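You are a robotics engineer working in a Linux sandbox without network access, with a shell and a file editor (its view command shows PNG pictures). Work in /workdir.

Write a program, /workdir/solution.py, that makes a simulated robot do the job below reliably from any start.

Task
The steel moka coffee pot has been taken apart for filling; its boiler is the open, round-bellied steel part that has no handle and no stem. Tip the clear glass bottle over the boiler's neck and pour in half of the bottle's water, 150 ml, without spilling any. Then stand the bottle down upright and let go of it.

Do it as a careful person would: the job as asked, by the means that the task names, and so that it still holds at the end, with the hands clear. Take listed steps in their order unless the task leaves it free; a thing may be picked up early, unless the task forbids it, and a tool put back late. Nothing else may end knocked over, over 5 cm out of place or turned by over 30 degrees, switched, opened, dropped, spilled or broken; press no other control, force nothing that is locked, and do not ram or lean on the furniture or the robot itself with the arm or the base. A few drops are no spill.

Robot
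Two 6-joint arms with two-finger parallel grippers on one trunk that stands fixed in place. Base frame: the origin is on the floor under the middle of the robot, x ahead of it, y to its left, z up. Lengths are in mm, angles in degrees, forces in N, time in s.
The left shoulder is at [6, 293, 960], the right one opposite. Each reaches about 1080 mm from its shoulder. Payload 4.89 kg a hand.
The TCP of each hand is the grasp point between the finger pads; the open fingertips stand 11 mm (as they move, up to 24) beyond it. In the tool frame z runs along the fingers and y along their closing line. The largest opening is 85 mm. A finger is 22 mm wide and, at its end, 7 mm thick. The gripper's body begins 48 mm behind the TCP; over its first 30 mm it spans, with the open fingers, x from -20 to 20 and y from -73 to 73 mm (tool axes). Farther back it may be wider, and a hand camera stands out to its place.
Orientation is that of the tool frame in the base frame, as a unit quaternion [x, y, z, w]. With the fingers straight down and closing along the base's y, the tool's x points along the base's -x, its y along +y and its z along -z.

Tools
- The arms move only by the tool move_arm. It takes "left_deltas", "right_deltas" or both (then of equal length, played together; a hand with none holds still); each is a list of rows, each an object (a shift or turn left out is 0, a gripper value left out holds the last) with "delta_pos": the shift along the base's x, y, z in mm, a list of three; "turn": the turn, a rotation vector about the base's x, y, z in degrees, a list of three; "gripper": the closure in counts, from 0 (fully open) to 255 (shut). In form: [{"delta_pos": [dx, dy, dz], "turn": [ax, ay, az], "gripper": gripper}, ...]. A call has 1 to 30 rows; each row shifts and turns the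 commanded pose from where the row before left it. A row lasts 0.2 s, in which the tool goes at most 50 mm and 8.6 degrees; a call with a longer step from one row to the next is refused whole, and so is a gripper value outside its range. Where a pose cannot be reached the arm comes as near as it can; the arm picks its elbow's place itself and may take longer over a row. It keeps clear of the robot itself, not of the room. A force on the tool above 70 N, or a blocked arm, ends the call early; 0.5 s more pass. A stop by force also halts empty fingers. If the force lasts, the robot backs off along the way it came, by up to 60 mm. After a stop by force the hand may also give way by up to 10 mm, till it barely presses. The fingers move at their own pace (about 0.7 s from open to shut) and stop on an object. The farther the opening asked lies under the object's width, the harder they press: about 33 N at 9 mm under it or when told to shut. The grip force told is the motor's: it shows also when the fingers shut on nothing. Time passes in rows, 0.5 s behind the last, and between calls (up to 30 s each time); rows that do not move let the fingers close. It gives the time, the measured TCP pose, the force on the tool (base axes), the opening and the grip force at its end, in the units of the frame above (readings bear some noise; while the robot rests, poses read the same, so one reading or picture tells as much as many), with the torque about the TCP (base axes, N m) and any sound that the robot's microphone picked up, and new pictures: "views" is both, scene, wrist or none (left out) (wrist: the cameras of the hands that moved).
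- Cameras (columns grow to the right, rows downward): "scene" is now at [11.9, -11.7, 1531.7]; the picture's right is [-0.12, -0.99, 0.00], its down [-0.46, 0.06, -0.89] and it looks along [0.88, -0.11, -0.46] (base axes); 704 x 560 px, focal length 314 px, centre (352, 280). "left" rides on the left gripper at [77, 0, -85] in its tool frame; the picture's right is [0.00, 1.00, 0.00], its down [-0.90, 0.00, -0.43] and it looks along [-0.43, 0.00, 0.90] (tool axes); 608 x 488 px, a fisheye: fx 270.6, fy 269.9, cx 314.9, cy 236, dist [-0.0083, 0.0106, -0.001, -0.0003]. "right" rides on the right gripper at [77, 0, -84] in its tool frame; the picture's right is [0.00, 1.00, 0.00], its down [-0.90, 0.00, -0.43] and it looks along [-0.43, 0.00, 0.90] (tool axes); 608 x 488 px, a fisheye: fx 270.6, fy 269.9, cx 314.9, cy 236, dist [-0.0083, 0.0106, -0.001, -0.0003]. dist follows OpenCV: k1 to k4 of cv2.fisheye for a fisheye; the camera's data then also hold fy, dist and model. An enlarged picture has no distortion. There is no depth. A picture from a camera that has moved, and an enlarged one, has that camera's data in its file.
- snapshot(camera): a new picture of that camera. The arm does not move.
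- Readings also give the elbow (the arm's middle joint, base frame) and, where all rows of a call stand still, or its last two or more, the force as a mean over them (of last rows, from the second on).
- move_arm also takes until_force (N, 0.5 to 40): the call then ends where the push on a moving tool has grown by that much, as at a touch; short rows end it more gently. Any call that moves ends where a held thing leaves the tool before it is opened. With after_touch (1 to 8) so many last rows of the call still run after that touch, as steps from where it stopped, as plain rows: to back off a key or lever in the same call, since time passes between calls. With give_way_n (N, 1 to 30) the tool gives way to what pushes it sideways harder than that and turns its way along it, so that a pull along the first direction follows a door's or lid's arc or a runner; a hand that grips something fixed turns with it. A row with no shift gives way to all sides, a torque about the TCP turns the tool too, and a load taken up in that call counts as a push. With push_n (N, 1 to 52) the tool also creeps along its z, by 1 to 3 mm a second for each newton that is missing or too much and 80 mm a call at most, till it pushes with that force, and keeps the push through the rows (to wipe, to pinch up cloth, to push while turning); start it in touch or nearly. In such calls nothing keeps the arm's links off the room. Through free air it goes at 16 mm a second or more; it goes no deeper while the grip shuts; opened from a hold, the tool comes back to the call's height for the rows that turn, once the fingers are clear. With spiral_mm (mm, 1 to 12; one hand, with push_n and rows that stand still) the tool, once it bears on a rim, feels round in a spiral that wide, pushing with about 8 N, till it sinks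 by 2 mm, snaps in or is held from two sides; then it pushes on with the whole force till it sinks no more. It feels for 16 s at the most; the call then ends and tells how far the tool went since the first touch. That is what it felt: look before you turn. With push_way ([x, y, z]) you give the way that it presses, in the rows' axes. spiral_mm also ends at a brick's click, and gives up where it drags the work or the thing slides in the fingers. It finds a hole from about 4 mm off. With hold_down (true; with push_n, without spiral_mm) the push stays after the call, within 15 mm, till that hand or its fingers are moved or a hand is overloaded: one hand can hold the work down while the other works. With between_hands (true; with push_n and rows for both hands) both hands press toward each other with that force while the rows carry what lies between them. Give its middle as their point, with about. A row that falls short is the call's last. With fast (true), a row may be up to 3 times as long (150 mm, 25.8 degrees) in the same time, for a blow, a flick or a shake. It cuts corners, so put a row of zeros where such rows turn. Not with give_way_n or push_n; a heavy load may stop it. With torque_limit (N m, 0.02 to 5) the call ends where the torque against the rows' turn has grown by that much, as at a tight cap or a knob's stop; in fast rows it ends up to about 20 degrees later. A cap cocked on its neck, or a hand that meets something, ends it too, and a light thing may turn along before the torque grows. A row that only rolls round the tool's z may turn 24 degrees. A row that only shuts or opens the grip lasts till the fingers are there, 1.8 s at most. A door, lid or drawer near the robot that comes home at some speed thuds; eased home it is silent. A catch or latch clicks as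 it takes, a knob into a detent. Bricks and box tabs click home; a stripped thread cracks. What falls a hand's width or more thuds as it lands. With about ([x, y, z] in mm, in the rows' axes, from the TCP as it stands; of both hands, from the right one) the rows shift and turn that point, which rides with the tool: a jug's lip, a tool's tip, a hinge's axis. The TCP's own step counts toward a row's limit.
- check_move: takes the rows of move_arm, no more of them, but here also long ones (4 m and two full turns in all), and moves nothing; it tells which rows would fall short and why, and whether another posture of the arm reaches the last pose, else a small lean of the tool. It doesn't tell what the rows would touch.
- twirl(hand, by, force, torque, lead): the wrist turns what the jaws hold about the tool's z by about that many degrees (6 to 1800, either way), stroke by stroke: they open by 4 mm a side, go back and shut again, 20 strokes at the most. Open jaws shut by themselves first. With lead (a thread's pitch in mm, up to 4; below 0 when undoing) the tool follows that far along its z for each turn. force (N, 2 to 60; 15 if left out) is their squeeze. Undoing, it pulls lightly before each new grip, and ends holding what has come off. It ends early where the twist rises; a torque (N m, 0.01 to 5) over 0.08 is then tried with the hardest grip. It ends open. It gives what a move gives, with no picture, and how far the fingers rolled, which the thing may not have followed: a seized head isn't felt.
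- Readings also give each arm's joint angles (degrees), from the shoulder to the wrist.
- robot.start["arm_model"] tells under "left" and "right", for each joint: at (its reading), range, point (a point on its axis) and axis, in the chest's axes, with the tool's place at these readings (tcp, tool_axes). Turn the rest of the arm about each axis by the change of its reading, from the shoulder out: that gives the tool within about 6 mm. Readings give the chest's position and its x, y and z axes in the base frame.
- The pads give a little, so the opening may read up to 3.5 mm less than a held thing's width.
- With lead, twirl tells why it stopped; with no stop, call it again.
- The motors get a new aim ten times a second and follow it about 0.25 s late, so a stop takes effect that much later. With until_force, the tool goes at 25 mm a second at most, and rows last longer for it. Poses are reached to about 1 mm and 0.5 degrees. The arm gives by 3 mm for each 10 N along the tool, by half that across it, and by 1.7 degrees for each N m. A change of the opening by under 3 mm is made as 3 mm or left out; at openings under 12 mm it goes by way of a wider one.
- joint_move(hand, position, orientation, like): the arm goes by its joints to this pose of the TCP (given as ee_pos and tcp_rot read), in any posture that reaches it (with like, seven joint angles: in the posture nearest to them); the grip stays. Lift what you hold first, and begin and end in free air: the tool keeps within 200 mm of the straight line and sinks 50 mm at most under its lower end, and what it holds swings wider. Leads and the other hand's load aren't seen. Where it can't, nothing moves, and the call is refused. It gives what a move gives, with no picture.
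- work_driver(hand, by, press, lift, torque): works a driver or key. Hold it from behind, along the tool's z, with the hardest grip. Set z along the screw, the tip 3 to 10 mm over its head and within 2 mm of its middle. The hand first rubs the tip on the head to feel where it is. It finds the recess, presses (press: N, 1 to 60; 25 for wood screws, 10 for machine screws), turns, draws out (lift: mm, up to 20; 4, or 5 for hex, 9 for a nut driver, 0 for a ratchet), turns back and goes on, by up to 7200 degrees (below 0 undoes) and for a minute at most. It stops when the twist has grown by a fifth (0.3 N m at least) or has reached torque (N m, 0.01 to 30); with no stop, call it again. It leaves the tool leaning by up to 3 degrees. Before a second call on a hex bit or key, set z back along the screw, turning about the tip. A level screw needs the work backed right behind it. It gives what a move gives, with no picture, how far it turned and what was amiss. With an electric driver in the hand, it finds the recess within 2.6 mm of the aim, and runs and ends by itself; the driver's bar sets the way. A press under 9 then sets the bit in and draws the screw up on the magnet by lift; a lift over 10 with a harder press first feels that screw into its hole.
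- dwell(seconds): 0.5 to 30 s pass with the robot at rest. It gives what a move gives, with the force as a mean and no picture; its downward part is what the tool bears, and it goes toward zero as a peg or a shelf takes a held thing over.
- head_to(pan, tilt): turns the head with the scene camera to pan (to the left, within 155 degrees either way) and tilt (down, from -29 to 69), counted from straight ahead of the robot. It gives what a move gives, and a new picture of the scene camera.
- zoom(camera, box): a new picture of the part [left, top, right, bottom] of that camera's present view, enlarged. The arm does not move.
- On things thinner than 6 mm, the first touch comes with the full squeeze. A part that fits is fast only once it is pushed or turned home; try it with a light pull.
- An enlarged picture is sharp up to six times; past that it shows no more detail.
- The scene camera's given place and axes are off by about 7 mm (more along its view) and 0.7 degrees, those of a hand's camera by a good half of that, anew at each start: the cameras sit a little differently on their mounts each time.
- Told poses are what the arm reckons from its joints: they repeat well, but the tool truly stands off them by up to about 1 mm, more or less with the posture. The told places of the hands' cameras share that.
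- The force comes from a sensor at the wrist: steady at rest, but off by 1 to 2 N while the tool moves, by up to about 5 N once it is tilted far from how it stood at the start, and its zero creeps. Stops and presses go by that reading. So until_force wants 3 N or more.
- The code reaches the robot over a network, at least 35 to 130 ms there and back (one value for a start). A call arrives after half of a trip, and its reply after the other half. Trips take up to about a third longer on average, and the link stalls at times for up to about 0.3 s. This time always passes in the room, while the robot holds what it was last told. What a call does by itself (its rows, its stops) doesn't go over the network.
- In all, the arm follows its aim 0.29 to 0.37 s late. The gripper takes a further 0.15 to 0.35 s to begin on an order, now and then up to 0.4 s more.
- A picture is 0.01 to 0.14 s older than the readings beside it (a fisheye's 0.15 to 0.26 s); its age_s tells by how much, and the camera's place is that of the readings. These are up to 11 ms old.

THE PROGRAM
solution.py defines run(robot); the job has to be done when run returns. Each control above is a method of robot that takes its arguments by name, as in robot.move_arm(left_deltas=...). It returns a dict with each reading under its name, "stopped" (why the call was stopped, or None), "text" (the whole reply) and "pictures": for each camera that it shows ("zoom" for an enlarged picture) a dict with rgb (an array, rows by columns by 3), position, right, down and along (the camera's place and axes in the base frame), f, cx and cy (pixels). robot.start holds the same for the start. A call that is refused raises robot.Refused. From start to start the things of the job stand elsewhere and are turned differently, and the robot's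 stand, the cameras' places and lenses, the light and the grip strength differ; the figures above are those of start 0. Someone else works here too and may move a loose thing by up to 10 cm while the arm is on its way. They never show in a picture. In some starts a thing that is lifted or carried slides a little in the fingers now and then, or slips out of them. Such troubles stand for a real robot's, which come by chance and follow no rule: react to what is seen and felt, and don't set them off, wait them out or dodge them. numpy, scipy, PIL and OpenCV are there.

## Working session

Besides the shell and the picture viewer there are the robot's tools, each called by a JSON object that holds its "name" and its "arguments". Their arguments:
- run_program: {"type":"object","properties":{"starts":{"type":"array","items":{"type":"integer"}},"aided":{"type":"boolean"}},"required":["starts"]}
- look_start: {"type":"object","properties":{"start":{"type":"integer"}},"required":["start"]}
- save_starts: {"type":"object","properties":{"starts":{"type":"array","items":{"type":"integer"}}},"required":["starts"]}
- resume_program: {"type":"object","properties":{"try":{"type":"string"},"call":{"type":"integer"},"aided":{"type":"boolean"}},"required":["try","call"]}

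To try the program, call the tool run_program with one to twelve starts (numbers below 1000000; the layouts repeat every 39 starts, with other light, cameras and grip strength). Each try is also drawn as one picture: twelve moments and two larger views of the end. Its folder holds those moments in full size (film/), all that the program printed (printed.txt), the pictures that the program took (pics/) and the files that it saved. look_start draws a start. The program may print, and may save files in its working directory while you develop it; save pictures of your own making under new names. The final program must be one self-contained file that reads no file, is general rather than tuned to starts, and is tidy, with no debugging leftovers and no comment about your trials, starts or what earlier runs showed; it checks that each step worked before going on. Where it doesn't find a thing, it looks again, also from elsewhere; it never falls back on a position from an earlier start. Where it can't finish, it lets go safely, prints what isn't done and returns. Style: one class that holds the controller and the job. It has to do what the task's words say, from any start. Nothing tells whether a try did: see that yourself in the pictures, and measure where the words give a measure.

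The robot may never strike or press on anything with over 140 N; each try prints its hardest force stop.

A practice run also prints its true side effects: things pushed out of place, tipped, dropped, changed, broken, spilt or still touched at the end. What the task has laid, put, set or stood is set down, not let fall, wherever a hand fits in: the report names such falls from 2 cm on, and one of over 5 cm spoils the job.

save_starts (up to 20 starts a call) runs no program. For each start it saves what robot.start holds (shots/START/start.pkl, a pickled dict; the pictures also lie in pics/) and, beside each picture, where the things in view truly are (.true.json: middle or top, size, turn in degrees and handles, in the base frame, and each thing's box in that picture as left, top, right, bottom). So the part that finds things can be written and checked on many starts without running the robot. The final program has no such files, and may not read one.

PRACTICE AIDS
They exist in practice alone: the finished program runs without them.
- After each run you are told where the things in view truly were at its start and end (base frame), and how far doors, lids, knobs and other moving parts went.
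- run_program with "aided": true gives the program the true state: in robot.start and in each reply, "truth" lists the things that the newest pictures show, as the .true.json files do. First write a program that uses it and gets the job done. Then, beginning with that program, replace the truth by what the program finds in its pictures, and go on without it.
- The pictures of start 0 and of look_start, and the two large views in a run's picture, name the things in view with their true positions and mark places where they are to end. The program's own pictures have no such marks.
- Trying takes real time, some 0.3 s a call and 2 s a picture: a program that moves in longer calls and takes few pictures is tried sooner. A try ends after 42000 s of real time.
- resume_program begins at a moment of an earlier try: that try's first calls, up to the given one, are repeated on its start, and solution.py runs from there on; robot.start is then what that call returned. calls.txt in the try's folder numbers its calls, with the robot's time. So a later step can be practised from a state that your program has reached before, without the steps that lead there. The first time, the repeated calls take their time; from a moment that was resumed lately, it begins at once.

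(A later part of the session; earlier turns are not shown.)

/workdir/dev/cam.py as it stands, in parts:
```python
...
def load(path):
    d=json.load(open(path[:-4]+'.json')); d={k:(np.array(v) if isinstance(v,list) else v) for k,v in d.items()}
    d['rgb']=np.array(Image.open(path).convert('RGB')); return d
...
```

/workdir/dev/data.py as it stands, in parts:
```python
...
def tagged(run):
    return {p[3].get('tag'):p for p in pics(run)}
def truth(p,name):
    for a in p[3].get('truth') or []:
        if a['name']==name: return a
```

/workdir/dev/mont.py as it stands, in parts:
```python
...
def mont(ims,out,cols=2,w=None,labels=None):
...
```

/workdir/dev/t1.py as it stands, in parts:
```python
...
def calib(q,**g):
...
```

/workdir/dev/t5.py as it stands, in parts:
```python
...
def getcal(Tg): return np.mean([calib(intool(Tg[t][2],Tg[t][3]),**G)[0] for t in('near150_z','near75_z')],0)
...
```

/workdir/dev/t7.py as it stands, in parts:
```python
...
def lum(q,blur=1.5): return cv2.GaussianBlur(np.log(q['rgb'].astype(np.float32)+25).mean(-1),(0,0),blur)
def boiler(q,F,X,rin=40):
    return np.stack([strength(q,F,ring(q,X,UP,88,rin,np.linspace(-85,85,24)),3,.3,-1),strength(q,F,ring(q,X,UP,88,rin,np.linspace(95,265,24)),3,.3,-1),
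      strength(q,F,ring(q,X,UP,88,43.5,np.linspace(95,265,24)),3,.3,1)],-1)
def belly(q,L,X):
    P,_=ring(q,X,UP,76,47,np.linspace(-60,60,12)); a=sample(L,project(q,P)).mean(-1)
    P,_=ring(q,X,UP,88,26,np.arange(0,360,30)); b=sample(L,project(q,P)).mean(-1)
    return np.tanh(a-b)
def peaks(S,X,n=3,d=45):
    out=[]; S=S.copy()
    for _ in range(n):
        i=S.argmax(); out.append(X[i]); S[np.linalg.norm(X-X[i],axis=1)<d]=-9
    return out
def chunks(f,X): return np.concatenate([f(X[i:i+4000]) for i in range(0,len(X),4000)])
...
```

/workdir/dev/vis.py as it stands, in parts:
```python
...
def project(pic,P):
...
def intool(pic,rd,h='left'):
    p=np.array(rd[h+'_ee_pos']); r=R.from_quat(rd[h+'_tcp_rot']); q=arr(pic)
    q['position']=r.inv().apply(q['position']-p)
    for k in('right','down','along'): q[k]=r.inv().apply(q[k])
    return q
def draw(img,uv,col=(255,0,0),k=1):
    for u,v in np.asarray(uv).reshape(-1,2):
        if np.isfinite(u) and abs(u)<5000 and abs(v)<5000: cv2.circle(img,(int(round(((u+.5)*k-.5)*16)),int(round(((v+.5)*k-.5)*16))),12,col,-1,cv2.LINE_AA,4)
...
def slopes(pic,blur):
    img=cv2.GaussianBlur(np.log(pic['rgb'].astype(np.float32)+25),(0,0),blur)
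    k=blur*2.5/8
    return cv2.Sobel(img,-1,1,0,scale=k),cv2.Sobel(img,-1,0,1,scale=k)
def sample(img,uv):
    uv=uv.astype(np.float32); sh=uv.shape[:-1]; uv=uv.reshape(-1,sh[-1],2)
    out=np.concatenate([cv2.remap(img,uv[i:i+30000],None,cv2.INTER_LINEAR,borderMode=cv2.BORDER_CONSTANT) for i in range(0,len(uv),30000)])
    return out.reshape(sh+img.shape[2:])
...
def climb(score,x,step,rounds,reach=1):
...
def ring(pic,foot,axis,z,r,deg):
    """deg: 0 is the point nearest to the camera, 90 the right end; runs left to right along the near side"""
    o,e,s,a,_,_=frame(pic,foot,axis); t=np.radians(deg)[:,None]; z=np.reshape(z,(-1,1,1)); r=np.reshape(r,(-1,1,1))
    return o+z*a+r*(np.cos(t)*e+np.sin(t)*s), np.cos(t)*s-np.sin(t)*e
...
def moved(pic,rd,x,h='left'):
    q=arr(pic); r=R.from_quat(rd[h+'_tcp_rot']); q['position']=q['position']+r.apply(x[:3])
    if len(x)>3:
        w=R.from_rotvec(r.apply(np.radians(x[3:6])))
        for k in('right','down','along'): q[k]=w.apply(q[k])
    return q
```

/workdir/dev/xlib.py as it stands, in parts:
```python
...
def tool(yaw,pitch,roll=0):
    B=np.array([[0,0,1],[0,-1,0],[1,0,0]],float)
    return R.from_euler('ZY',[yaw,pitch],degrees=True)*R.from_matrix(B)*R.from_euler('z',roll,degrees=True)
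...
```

View /tmp/v/a.png

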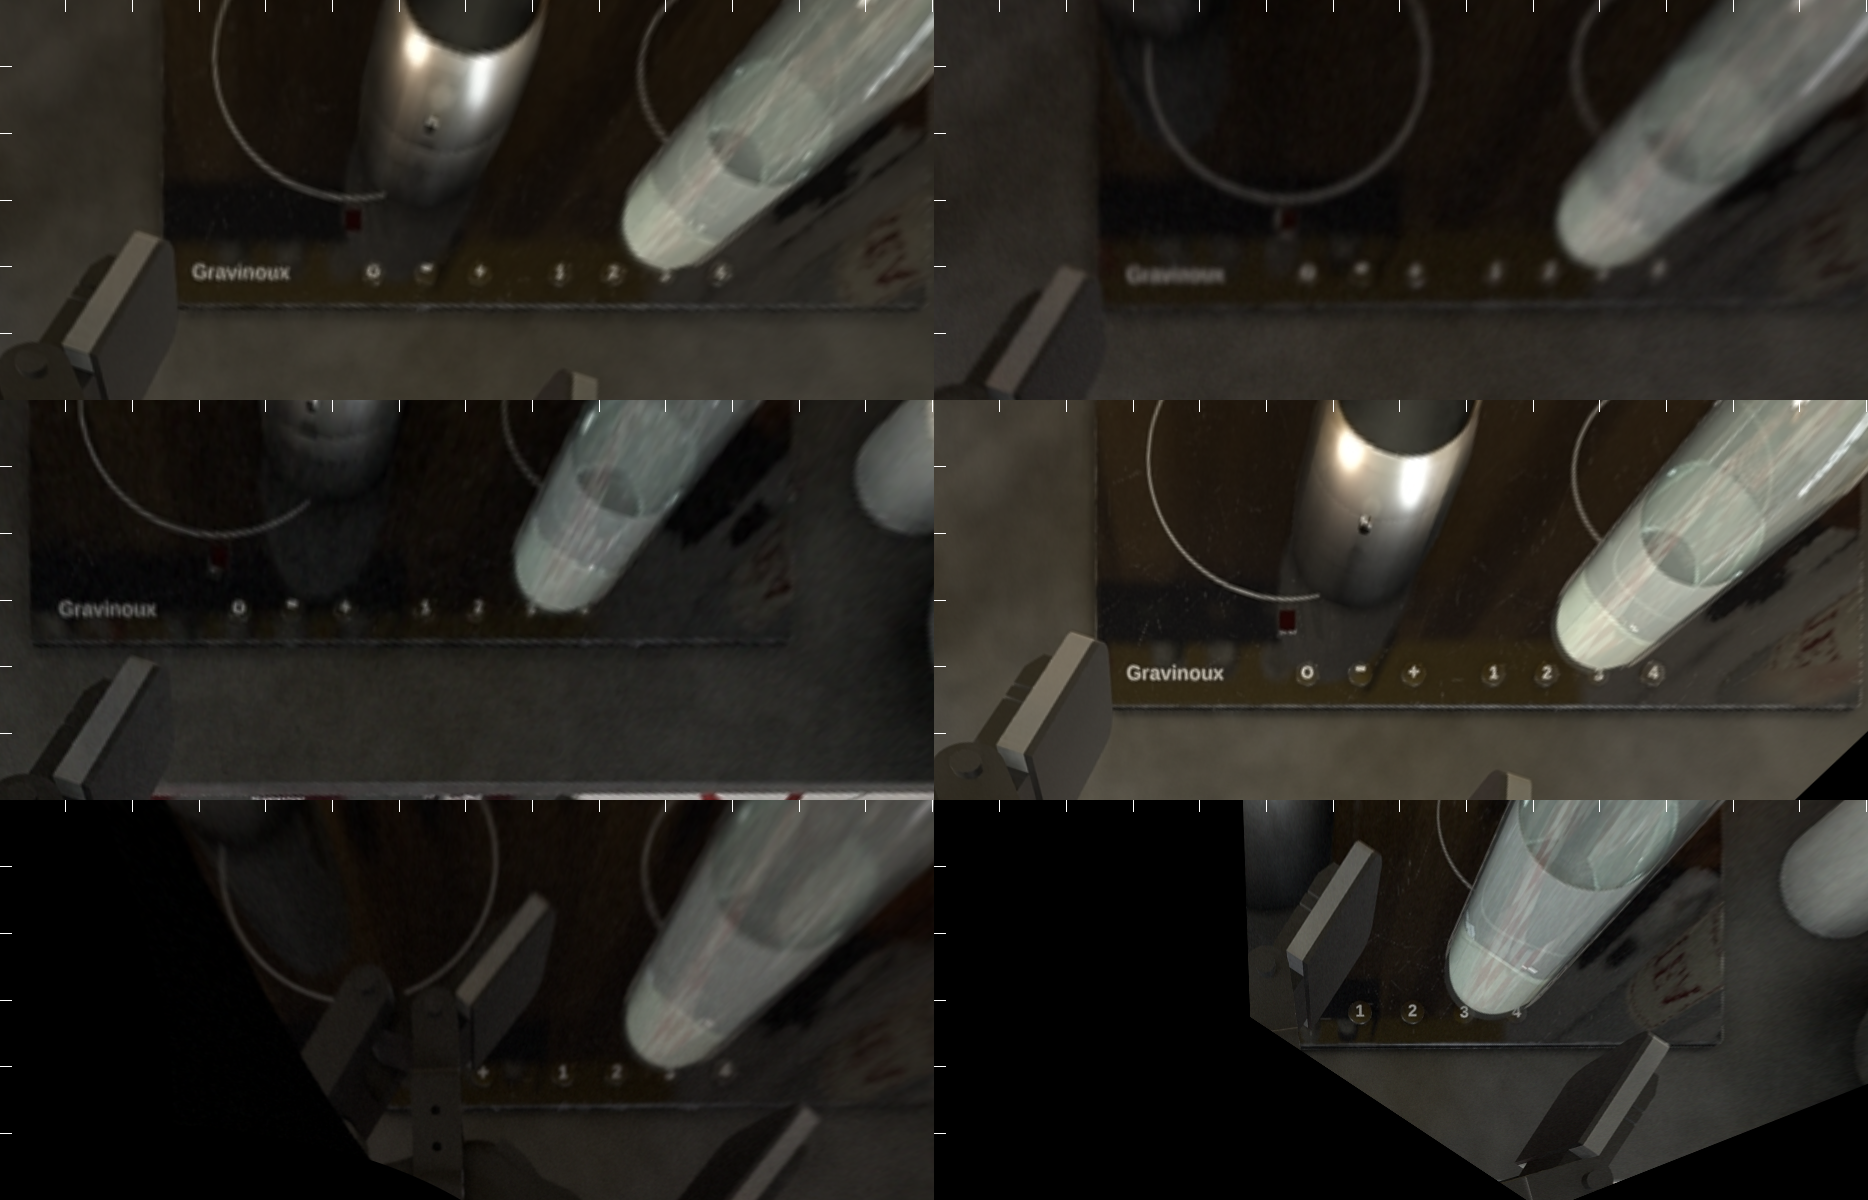

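```bash
cd /workdir/dev && cat > t11.py <<'EOF'
from t7 import *
np.set_printoptions(precision=1)
KEYS=np.array([0,40,80,140,180,220,260])
def keys(q):
    xs,ys=np.arange(620,950,2.),np.arange(400,-500,-2.); X,Y=np.meshgrid(xs,ys,indexing='ij')
    im=np.log(sample(q['rgb'],project(q,np.stack([X,Y,0*X+898],-1))).astype(np.float32).mean(-1)+25)
    g=cv2.GaussianBlur(im,(0,0),1.5)
    around=np.max([np.roll(g,(int(round(7*np.sin(a))),int(round(7*np.cos(a)))),(0,1)) for a in np.arange(8)*np.pi/4],0)
    dot=np.tanh(np.maximum(g-around,0)/.15)
    S=np.mean([np.roll(dot,-k//2,1) for k in KEYS],0)
    i,j=np.unravel_index(S.argmax(),S.shape); far=np.abs(xs-xs[i])>15; oth=S[np.abs(xs-xs[i])<=15][:,np.abs(ys-ys[j])>15]
    return xs[i],ys[j],round(float(S[i,j]),2),round(float(S[far].max()),2),round(float(oth.max()),2)
for k in range(3,15):
    Tg=tagged('007_start%d'%k); x=getcal(Tg); out=[]
    for t in('survey_z','fingers_z'):
        p=Tg[t]; out+=[t,*keys(moved(p[2],p[3],x)),calib(intool(p[2],p[3]),**G)[0]-x]
    print(k,*out)
for k in range(3,15):
    Tg=tagged('007_start%d'%k); x=getcal(Tg); out=[]
    for t in('near150','look','tilt','poured','after'):
        p=Tg[t]; q=moved(p[2],p[3],x); m=np.array(truth(Tg['look'],'moka pot')['centre'])-[0,0,44]
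        L=lum(q); fm=lambda F:lambda X:(boiler(q,F,X).sum(-1)+belly(q,L,X))/4
        gx,gy=np.meshgrid(np.arange(-120,121,3.),np.arange(-120,121,3.)); X0=m+np.stack([gx.ravel(),gy.ravel(),0*gx.ravel()-1],-1)
        F=slopes(q,2); F1=slopes(q,1.); res=[]
        for X in peaks(chunks(fm(F),X0),X0,3,25):
            X,s=climb(fm(F),X,[2,2,2],1,2); X,s=climb(fm(F1),X,[1,1,1],3); res.append((s,X))
        res.sort(key=lambda a:-a[0]); out+=['|',t,res[0][1]-m,'%.2f/%.2f'%(res[0][0],res[1][0])]
    print(k,*out)
EOF
time python t11.py
```

```text
3 survey_z 740.0 70.0 0.85 0.27 0.57 [-0.2 -0.4  0. ] fingers_z 740.0 70.0 0.85 0.27 0.57 [-0.  -0.3 -0.3]
4 survey_z 740.0 72.0 0.85 0.23 0.57 [-0.3 -0.4 -0.7] fingers_z 740.0 72.0 0.85 0.26 0.57 [-0.4 -0.3 -0.2]
5 survey_z 746.0 18.0 0.83 0.15 0.57 [-0.5 -0.2  0.1] fingers_z 746.0 20.0 0.84 0.15 0.57 [-0.3 -0.3 -0.1]
6 survey_z 740.0 70.0 0.84 0.32 0.57 [-0.4 -0.2 -0.1] fingers_z 740.0 70.0 0.85 0.33 0.57 [-0.2 -0.2 -0.1]
7 survey_z 744.0 18.0 0.82 0.26 0.57 [-0.1 -0.1 -0. ] fingers_z 746.0 18.0 0.84 0.27 0.57 [-0.1 -0.1 -0.3]
8 survey_z 746.0 64.0 0.84 0.27 0.57 [-0.3 -0.   0.4] fingers_z 746.0 64.0 0.84 0.27 0.57 [-0.2  0.1  0.5]
9 survey_z 746.0 18.0 0.83 0.26 0.57 [-0.1 -0.2 -0.1] fingers_z 746.0 18.0 0.84 0.29 0.57 [ 0.  -0.1 -0.1]
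10 survey_z 740.0 20.0 0.82 0.27 0.57 [-0.9  0.   0.1] fingers_z 740.0 22.0 0.84 0.28 0.57 [-0.7  0.  -0.1]
11 survey_z 744.0 70.0 0.71 0.26 0.57 [-0.1 -0.2 -0.3] fingers_z 744.0 70.0 0.71 0.26 0.57 [-0.1 -0.6 -0.1]
12 survey_z 734.0 -36.0 0.8 0.28 0.57 [ 0.1 -0.5 -0.1] fingers_z 734.0 -34.0 0.83 0.27 0.57 [ 0.3 -0.4 -0.2]
13 survey_z 796.0 122.0 0.7 0.26 0.56 [-5.8 -4.   7.6] fingers_z 796.0 122.0 0.7 0.26 0.56 [-0.3 -0.  -2.3]
14 survey_z 746.0 16.0 0.83 0.25 0.57 [-0.3  0.2  0.4] fingers_z 746.0 16.0 0.84 0.27 0.57 [-0.1  0.2  0.1]
3 | near150 [-7.2  0.   0.5] 0.42/0.27 | look [ 0.5  1.  -3. ] 0.65/0.27 | tilt [-1.  -0.2 -2.8] 0.51/0.29 | poured [-1.5 -0.2 -2.2] 0.46/0.29 | after [-0.2  0.8 -3. ] 0.63/0.27
4 | near150 [-3.  -2.8 -2.5] 0.53/0.30 | look [ 1.   3.2 -4. ] 0.61/0.26 | tilt [ 0.8  0.2 -3.5] 0.52/0.29 | poured [ 0.5  0.  -1.8] 0.46/0.29 | after [ 4.   2.8 -5.8] 0.60/0.26
5 | near150 [ 8.  -0.8 -0.5] 0.58/0.26 | look [ 1.   0.2 -1. ] 0.65/0.26 | tilt [-1.2 -0.5 -0.2] 0.50/0.28 | poured [-1.5 -0.2  0. ] 0.46/0.28 | after [ 0.8  0.  -0.8] 0.64/0.26
6 | near150 [ 1.5 -1.8 -1.5] 0.55/0.30 | look [ 1.2  0.8 -1. ] 0.64/0.27 | tilt [-86.8  36.   -1.2] 0.28/0.28 | poured [ 7.5 -0.8 -3.8] 0.38/0.28 | after [ 2.   0.8 -1.5] 0.61/0.26
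7 | near150 [13.   0.5 -3. ] 0.30/0.29 | look [ 1.2  3.  -1. ] 0.57/0.27 | tilt [12.  -1.8 -7. ] 0.41/0.28 | poured [ 7.5 -0.5 -4.8] 0.34/0.29 | after [ 2.   2.5 -1. ] 0.57/0.27
8 | near150 [-3.8 -4.8 -1. ] 0.42/0.26 | look [ 1.5  1.  -2.2] 0.62/0.28 | tilt [114.8 117.5  -1. ] 0.29/0.28 | poured [104.8 115.   -0.5] 0.28/0.28 | after [-1.  -0.5 -1.8] 0.60/0.27
9 | near150 [ 6.8  0.8 -2. ] 0.34/0.30 | look [-1.   0.8  0.2] 0.62/0.27 | tilt [-1.2  0.  -1.2] 0.50/0.28 | poured [ 3.8 -2.2 -2.8] 0.41/0.28 | after [ 0.8  0.5 -0.5] 0.59/0.27
10 | near150 [ 1.5 -3.   1. ] 0.39/0.39 | look [ 0.8  1.  -0.2] 0.62/0.26 | tilt [ 0.5 -0.5 -0.5] 0.48/0.29 | poured [ 3.2 -0.5  0.2] 0.42/0.28 | after [ 3.5  1.2 -1.8] 0.58/0.25
11 | near150 [ 1.  -3.2 -1. ] 0.45/0.29 | look [-0.2  1.  -2. ] 0.64/0.27 | tilt [-0.5 -1.  -2.5] 0.54/0.29 | poured [ 1.5 -1.2 -2.2] 0.48/0.28 | after [-1.2 -0.2 -1.2] 0.62/0.27
12 | near150 [ -7.8 -13.8   1. ] 0.40/0.26 | look [ 0.8 -4.  -4. ] 0.65/0.27 | tilt [-77.   73.   -1.5] 0.27/0.27 | poured [ 6.  -3.2 -2.2] 0.41/0.28 | after [ 5.5 -1.  -4.5] 0.60/0.27
13 | near150 [ 4.2 -0.5 -1. ] 0.56/0.27 | look [-2.   1.5 -1. ] 0.66/0.26 | tilt [-1.  -0.2 -0.8] 0.45/0.28 | poured [-1.   0.2 -0.5] 0.41/0.28 | after [-0.2  1.  -1. ] 0.65/0.26
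14 | near150 [ 2.2 -4.2  3. ] 0.44/0.44 | look [ 3.5  2.  -0.5] 0.62/0.29 | tilt [-52.2  67.   -2.2] 0.28/0.28 | poured [-50.5  66.    0. ] 0.29/0.28 | after [ 1.   0.5 -0.2] 0.58/0.26
real	0m12.407s
user	0m11.941s
sys	0m0.773s
```

```bash
cd /workdir && python -c "
import pickle,numpy as np
for k in range(28):
    s=pickle.load(open('shots/%d/start.pkl'%k,'rb')); print(k,np.round(s['left_ee_pos']),np.round(s['right_ee_pos']),end=' ;; ')
print(); print(list(s.keys()))
"; cat runs/007_start12/printed.txt; cat runs/007_start12/calls.txt | cut -c1-150 | sed -n 8,22p
```

```text
0 [ 360.  146. 1281.] [ 521. -207. 1195.] ;; 1 [ 417.  225. 1272.] [ 494. -266. 1195.] ;; 2 [ 419.  222. 1256.] [ 500. -254. 1194.] ;; 3 [ 506.  243. 1234.] [ 494. -264. 1222.] ;; 4 [ 369.  123. 1274.] [ 360. -146. 1262.] ;; 5 [ 365.  131. 1296.] [ 482. -286. 1227.] ;; 6 [ 500.  254. 1229.] [ 348. -171. 1249.] ;; 7 [ 454.  138. 1230.] [ 482. -286. 1216.] ;; 8 [ 430.  201. 1258.] [ 439. -181. 1240.] ;; 9 [ 371.  114. 1248.] [ 434. -192. 1270.] ;; 10 [ 366.  131. 1303.] [ 324. -214. 1256.] ;; 11 [ 444.  168. 1229.] [ 517. -216. 1195.] ;; 12 [ 372.  108. 1299.] [ 346. -175. 1286.] ;; 13 [ 363.  136. 1316.] [ 528. -189. 1196.] ;; 14 [ 381.   69. 1288.] [ 343. -181. 1280.] ;; 15 [ 448.  157. 1232.] [ 451. -146. 1223.] ;; 16 [ 374.  103. 1238.] [ 393. -265. 1270.] ;; 17 [ 356.  155. 1296.] [ 438. -182. 1249.] ;; 18 [ 369.  121. 1261.] [ 357. -153. 1255.] ;; 19 [ 457.  127. 1220.] [ 357. -151. 1324.] ;; 20 [ 362.  140. 1294.] [ 441. -177. 1220.] ;; 21 [ 372.  107. 1298.] [ 408. -240. 1250.] ;; 22 [ 364.  134. 1270.] [ 352. -165. 1254.] ;; 23 [ 439.  179. 1237.] [ 490. -273. 1223.] ;; 24 [ 444.  168. 1235.] [ 404. -250. 1267.] ;; 25 [ 362.  140. 1323.] [ 456. -131. 1195.] ;; 26 [ 454.  137. 1232.] [ 519. -212.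 1195.] ;; 27 [ 361.  142. 1318.] [ 517. -218. 1195.] ;; 
['stopped', 'text', 'time_s', 'left_ee_pos', 'left_tcp_rot', 'left_ft_force', 'left_ft_torque', 'left_grip_width', 'left_grip_force', 'left_joint angles', 'left_elbow', 'right_ee_pos', 'right_tcp_rot', 'right_ft_force', 'right_ft_torque', 'right_grip_width', 'right_grip_force', 'right_joint angles', 'right_elbow', 'chest position', 'chest axes', 'head pan, tilt', 'pictures', 'arm_model']
# variant A
# survey [ 780. -250.  977.] [996.0, 4.0, 940.0]
# approach 8.2 [0. 0. 0.] [996.0, 4.0, 940.0]
# approach 9.9 [0. 0. 0.] [996.0, 4.0, 940.0]
# open 12.3 inhand [ 7.9  -0.71  4.66] 0 -176.0 85.1 boiler [996.0, 4.0, 940.0]
# empty 13.9 -1.09 85.1 0.1
# shut 16.1 inhand [ 7.9  -3.9   5.61] 0 -175.0 78.7 boiler [996.0, 4.0, 940.0]
# lifted 18.8 inhand [-25.27  -5.49   7.51] 2 -177.0 78.7 boiler [996.0, 4.0, 940.0]
# lifted 20.4 -5.96 78.7 43.6
# look 23.8 inhand [-25.17  -5.58   7.7 ] 2 -168.0 78.7 boiler [996.0, 4.0, 940.0]
# tilt 28.9 inhand [-23.02  -1.63   9.18] 56 174.0 77.5 boiler [996.0, 4.0, 940.0]
# pour took 3.1000000000000014 [16.5, 59.2, 0.0, 38.4, 7.7, -74.7, 56.3]
# poured 33.2 inhand [-23.21  -2.06   9.06] 56 174.0 77.5 boiler [1001.0, 7.0, 940.0]
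# after 38.1 inhand [-26.34  -4.71   8.95] 2 -169.0 77.5 boiler [1001.0, 7.0, 940.0]
# after 39.6 -4.38 77.5 38.5
STOPPED move_arm stopped in row 5 (left hand): the force on the tool changed by as much as was asked; the commanded pose now lies on the row's line, as far along as the tool got
8 10.0 s zoom
9 12.3 s move_arm
10 13.9 s dwell
11 16.1 s move_arm
12 16.2 s zoom
13 18.8 s move_arm
14 20.4 s dwell
15 23.8 s move_arm
16 23.9 s zoom
17 23.9 s zoom
18 25.7 s move_arm
19 28.9 s move_arm
20 29.0 s zoom
21 29.1 s zoom
22 30.1 s move_arm
```

```bash
cd /workdir/dev && python -c "
from t7 import *
ims=[]
for k in (6,7,8,14,9):
    Tg=tagged('007_start%d'%k); x=getcal(Tg); p=Tg['tilt']; q=moved(p[2],p[3],x); m=np.array(truth(Tg['look'],'moka pot')['centre'])-[0,0,45]
    im=big(q,2); draw(im,project(q,ring(q,m,UP,88,40,np.arange(0,360,15))[0]),k=2); ims.append(im[100:750,:520])
    F=slopes(q,1.); X,s=climb(lambda X:boiler(q,F,X).mean(-1),m,1,3,2); print(k,X-m,boiler(q,F,X[None]).round(2).tolist(),belly(q,lum(q),X[None]).tolist())
ims.append(tagged('007_start13')['survey_z'][2]['rgb'][:, 44:564])
mont(ims,'/tmp/v/a.png',3)
"
```

```text
6 [-1.  -0.5  0.5] [[0.57, 0.73, 0.56]] [-0.7426384687423706]
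7 [-0.8  0.   0.2] [[0.54, 0.64, 0.41]] [-0.5818370580673218]
8 [-1.5  0.2 -1.5] [[0.43, 0.69, 0.49]] [-0.8014909029006958]
14 [-1.5  0.8  1.2] [[0.44, 0.67, 0.43]] [-0.7303404808044434]
9 [-1.2  0.  -0.2] [[0.55, 0.72, 0.53]] [0.22172138094902039]
```

View /tmp/v/a.png

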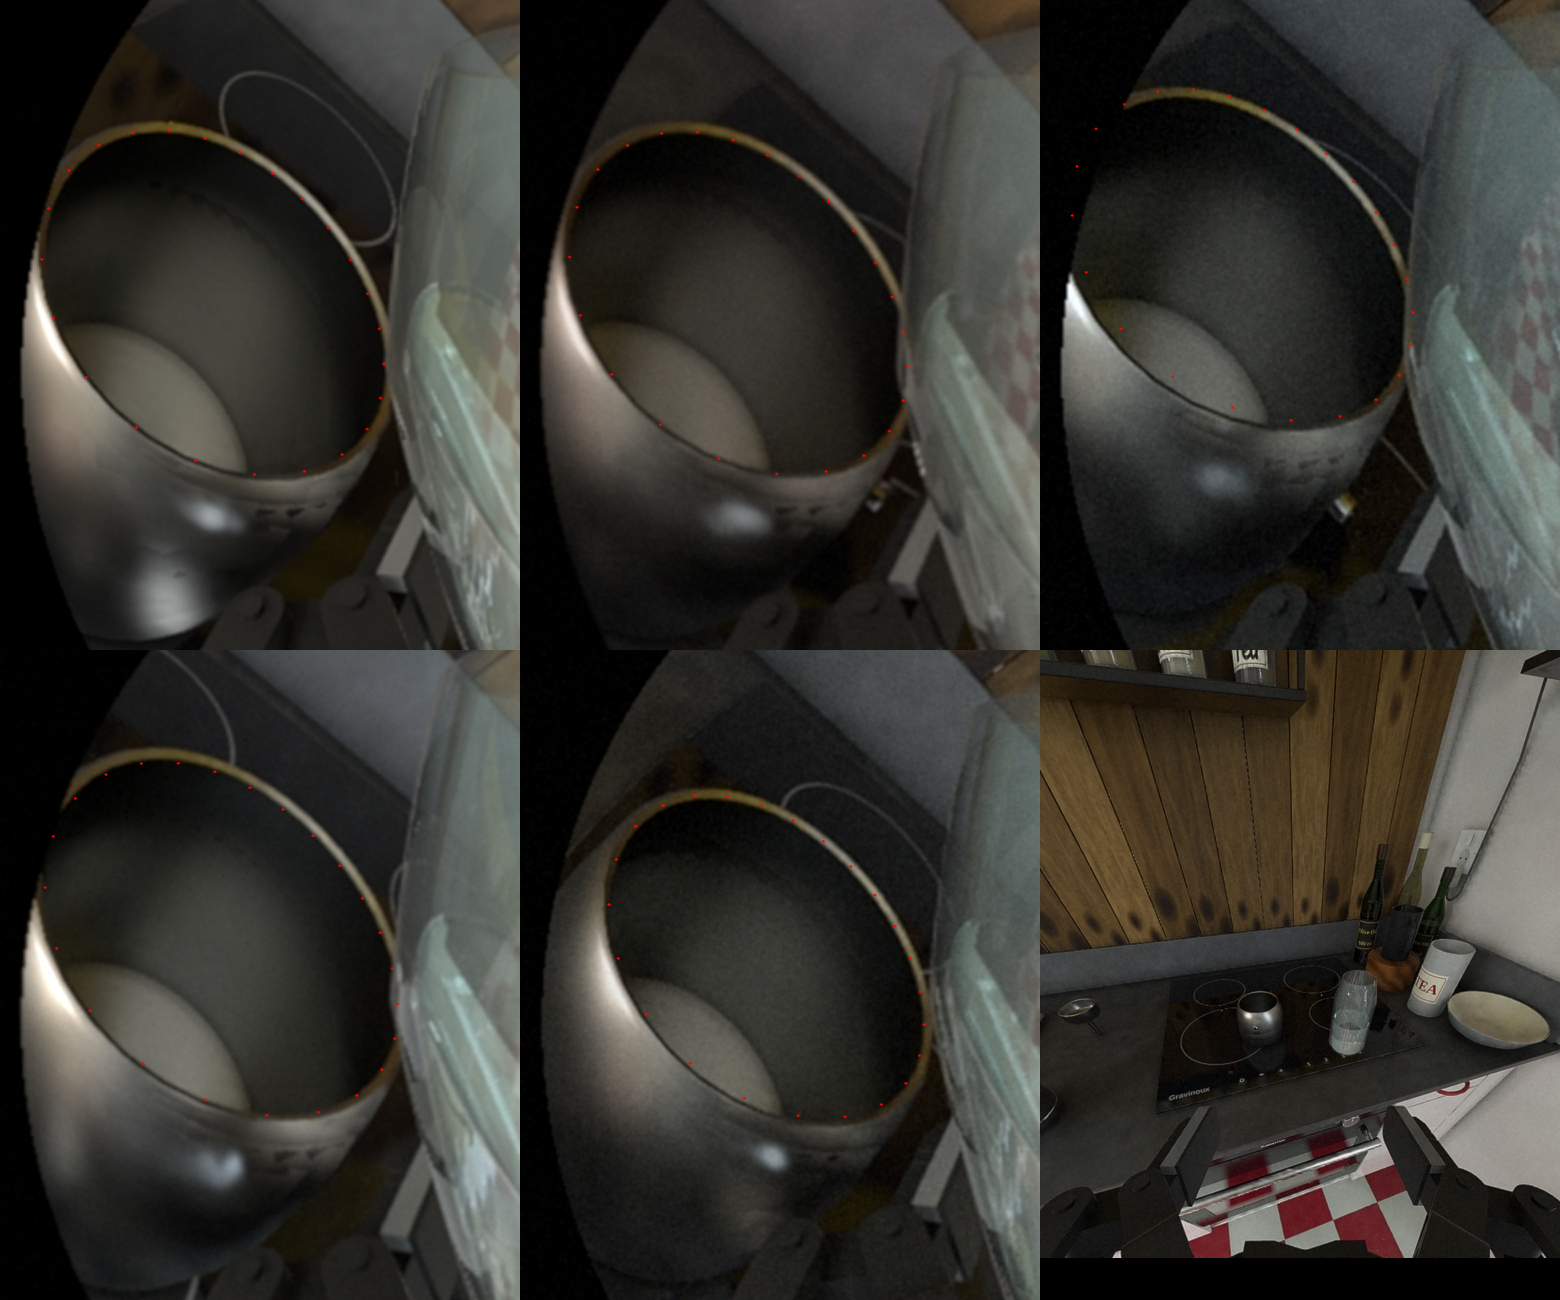

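```bash
cd /workdir/dev && cat > flow.py <<'EOF'
import numpy as np
from scipy.optimize import brentq
from scipy.spatial.transform import Rotation as R
Z=np.arange(4.5,162,1.); RR=np.interp(Z,[0,118,162],[37.3,37.3,27.3])
def held(th,head):
    a=np.radians(th); c=np.clip((27.3-((162-Z)*np.cos(a)+np.reshape(head,(-1,1)))/np.sin(a))/RR,-1,1)
    return (RR*RR*(np.arccos(c)-c*np.sqrt(1-c*c))).sum(-1)/1000
H=np.arange(0,50.)
def left(V,prof,k,p):
    t=np.arange(0,.2*(len(prof)-1),.02)
    for th in np.interp(t,.2*np.arange(len(prof)),prof): V-=.02*k*np.interp(V,held(th,H),H)**p
    return V
D={'B':([56,64,72,80,88,88,88,88,88,80,72,64,56],143),'C':([56,64,76,88,88,88,88,88,88,72,56],151),'D':([56,64,72,80,88,93,93,85,77,69,61,56],160)}
if __name__=='__main__':
  for p in(1,1.5,2):
    k=brentq(lambda k:300-left(300,D['B'][0],k,p)-143,.01,100)
    print(p,round(k,3),[round(300-left(300,D[n][0],k,p)) for n in D],'peak89',round(300-left(300,np.array(D['B'][0])+1,k,p)),'hold+1',round(300-left(300,[56,64,72,80]+[88]*6+[80,72,64,56],k,p)))
  from xlib import tool
  # clearance in a frame with d=+x, n=+y, boiler at origin, rim z=0
  BO=([-88,-70,-45,-25,-8,0],[46,50,51,49,44,43])
  def gap(P):
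    r=np.hypot(P[:,0],P[:,1]); zz=np.linspace(-88,0,45); return np.hypot(np.maximum(r[:,None]-np.interp(zz,*BO),0),P[:,2:]-zz).min()
  def box(x,y,z): return np.stack(np.meshgrid(*[np.linspace(*a,7) for a in(x,y,z)]),-1).reshape(-1,3)
  pad=box((-11,11),(-47,-40),(-27,13)); link=np.concatenate([box((-14,14),(-50-s*20,-40),(-20-s*28,-19-s*28)) for s in np.linspace(0,1,6)]); body=box((-20,20),(-70,70),(-78,-48))
  def bottle(mx):
    z,a=[v.ravel() for v in np.meshgrid(np.linspace(0,162,28),np.radians(np.arange(0,360,15)))]; r=np.interp(z,[0,118,162],[40,40,30])
    return np.stack([mx-162+z,r*np.cos(a),2+r*np.sin(a)],-1)
  def pose(th,fw,lz,mx):
    Rt=R.from_rotvec([-np.radians(th),0,0])*tool(0,0); return np.array([0,fw,lz])-Rt.apply([mx,-29,2]),Rt
  for mx,real in((89,89),(77,77),(89,70),(89,56)):
    print('mouth assumed',mx,'real',real)
    for th,fw,lz in zip([56,64,72,80,88],[4,12,12,8,0],[58,50,41,30,19]):
        p,Rt=pose(th,fw,lz,mx); print('  ',th,[round(gap(p+Rt.apply(a))) for a in(pad,link,body,bottle(real))],end='')
    p1,R1=pose(56,4,58,mx); p0=np.array([-60,-150,-88+40+162-mx]); out=[]
    for s in np.linspace(0,1,21):
        p=p0+s*(p1-p0); Rt=R.from_rotvec([-np.radians(56*s),0,0])*tool(0,0); out.append([gap(p+Rt.apply(a)) for a in(pad,link,body,bottle(real))]+[(p+Rt.apply(bottle(real)))[:,2].min()+88])
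    print('\n   linear approach',np.min(out,0).round())
EOF
python flow.py
```

```text
1 8.783 [143, 151, 135] peak89 153 hold+1 157
1.5 2.421 [143, 151, 147] peak89 155 hold+1 155
2 0.667 [143, 150, 157] peak89 156 hold+1 153
mouth assumed 89 real 89
   56 [8, 8, 12, 11]   64 [7, 8, 12, 10]   72 [14, 13, 17, 11]   80 [22, 22, 24, 10]   88 [34, 33, 35, 7]
   linear approach [ 8.  8. 12. 11. 33.]
mouth assumed 77 real 77
   56 [4, 2, 10, 11]   64 [3, 0, 9, 10]   72 [4, 4, 11, 11]   80 [11, 11, 16, 10]   88 [22, 22, 26, 7]
   linear approach [ 4.  2. 10. 11. 32.]
mouth assumed 89 real 70
   56 [8, 8, 12, 11]   64 [7, 8, 12, 10]   72 [14, 13, 17, 11]   80 [22, 22, 24, 12]   88 [34, 33, 35, 11]
   linear approach [ 8.  8. 12. 11. 15.]
mouth assumed 89 real 56
   56 [8, 8, 12, 12]   64 [7, 8, 12, 11]   72 [14, 13, 17, 13]   80 [22, 22, 24, 14]   88 [34, 33, 35, 14]
   linear approach [ 8.  8. 12. 12.  2.]
```

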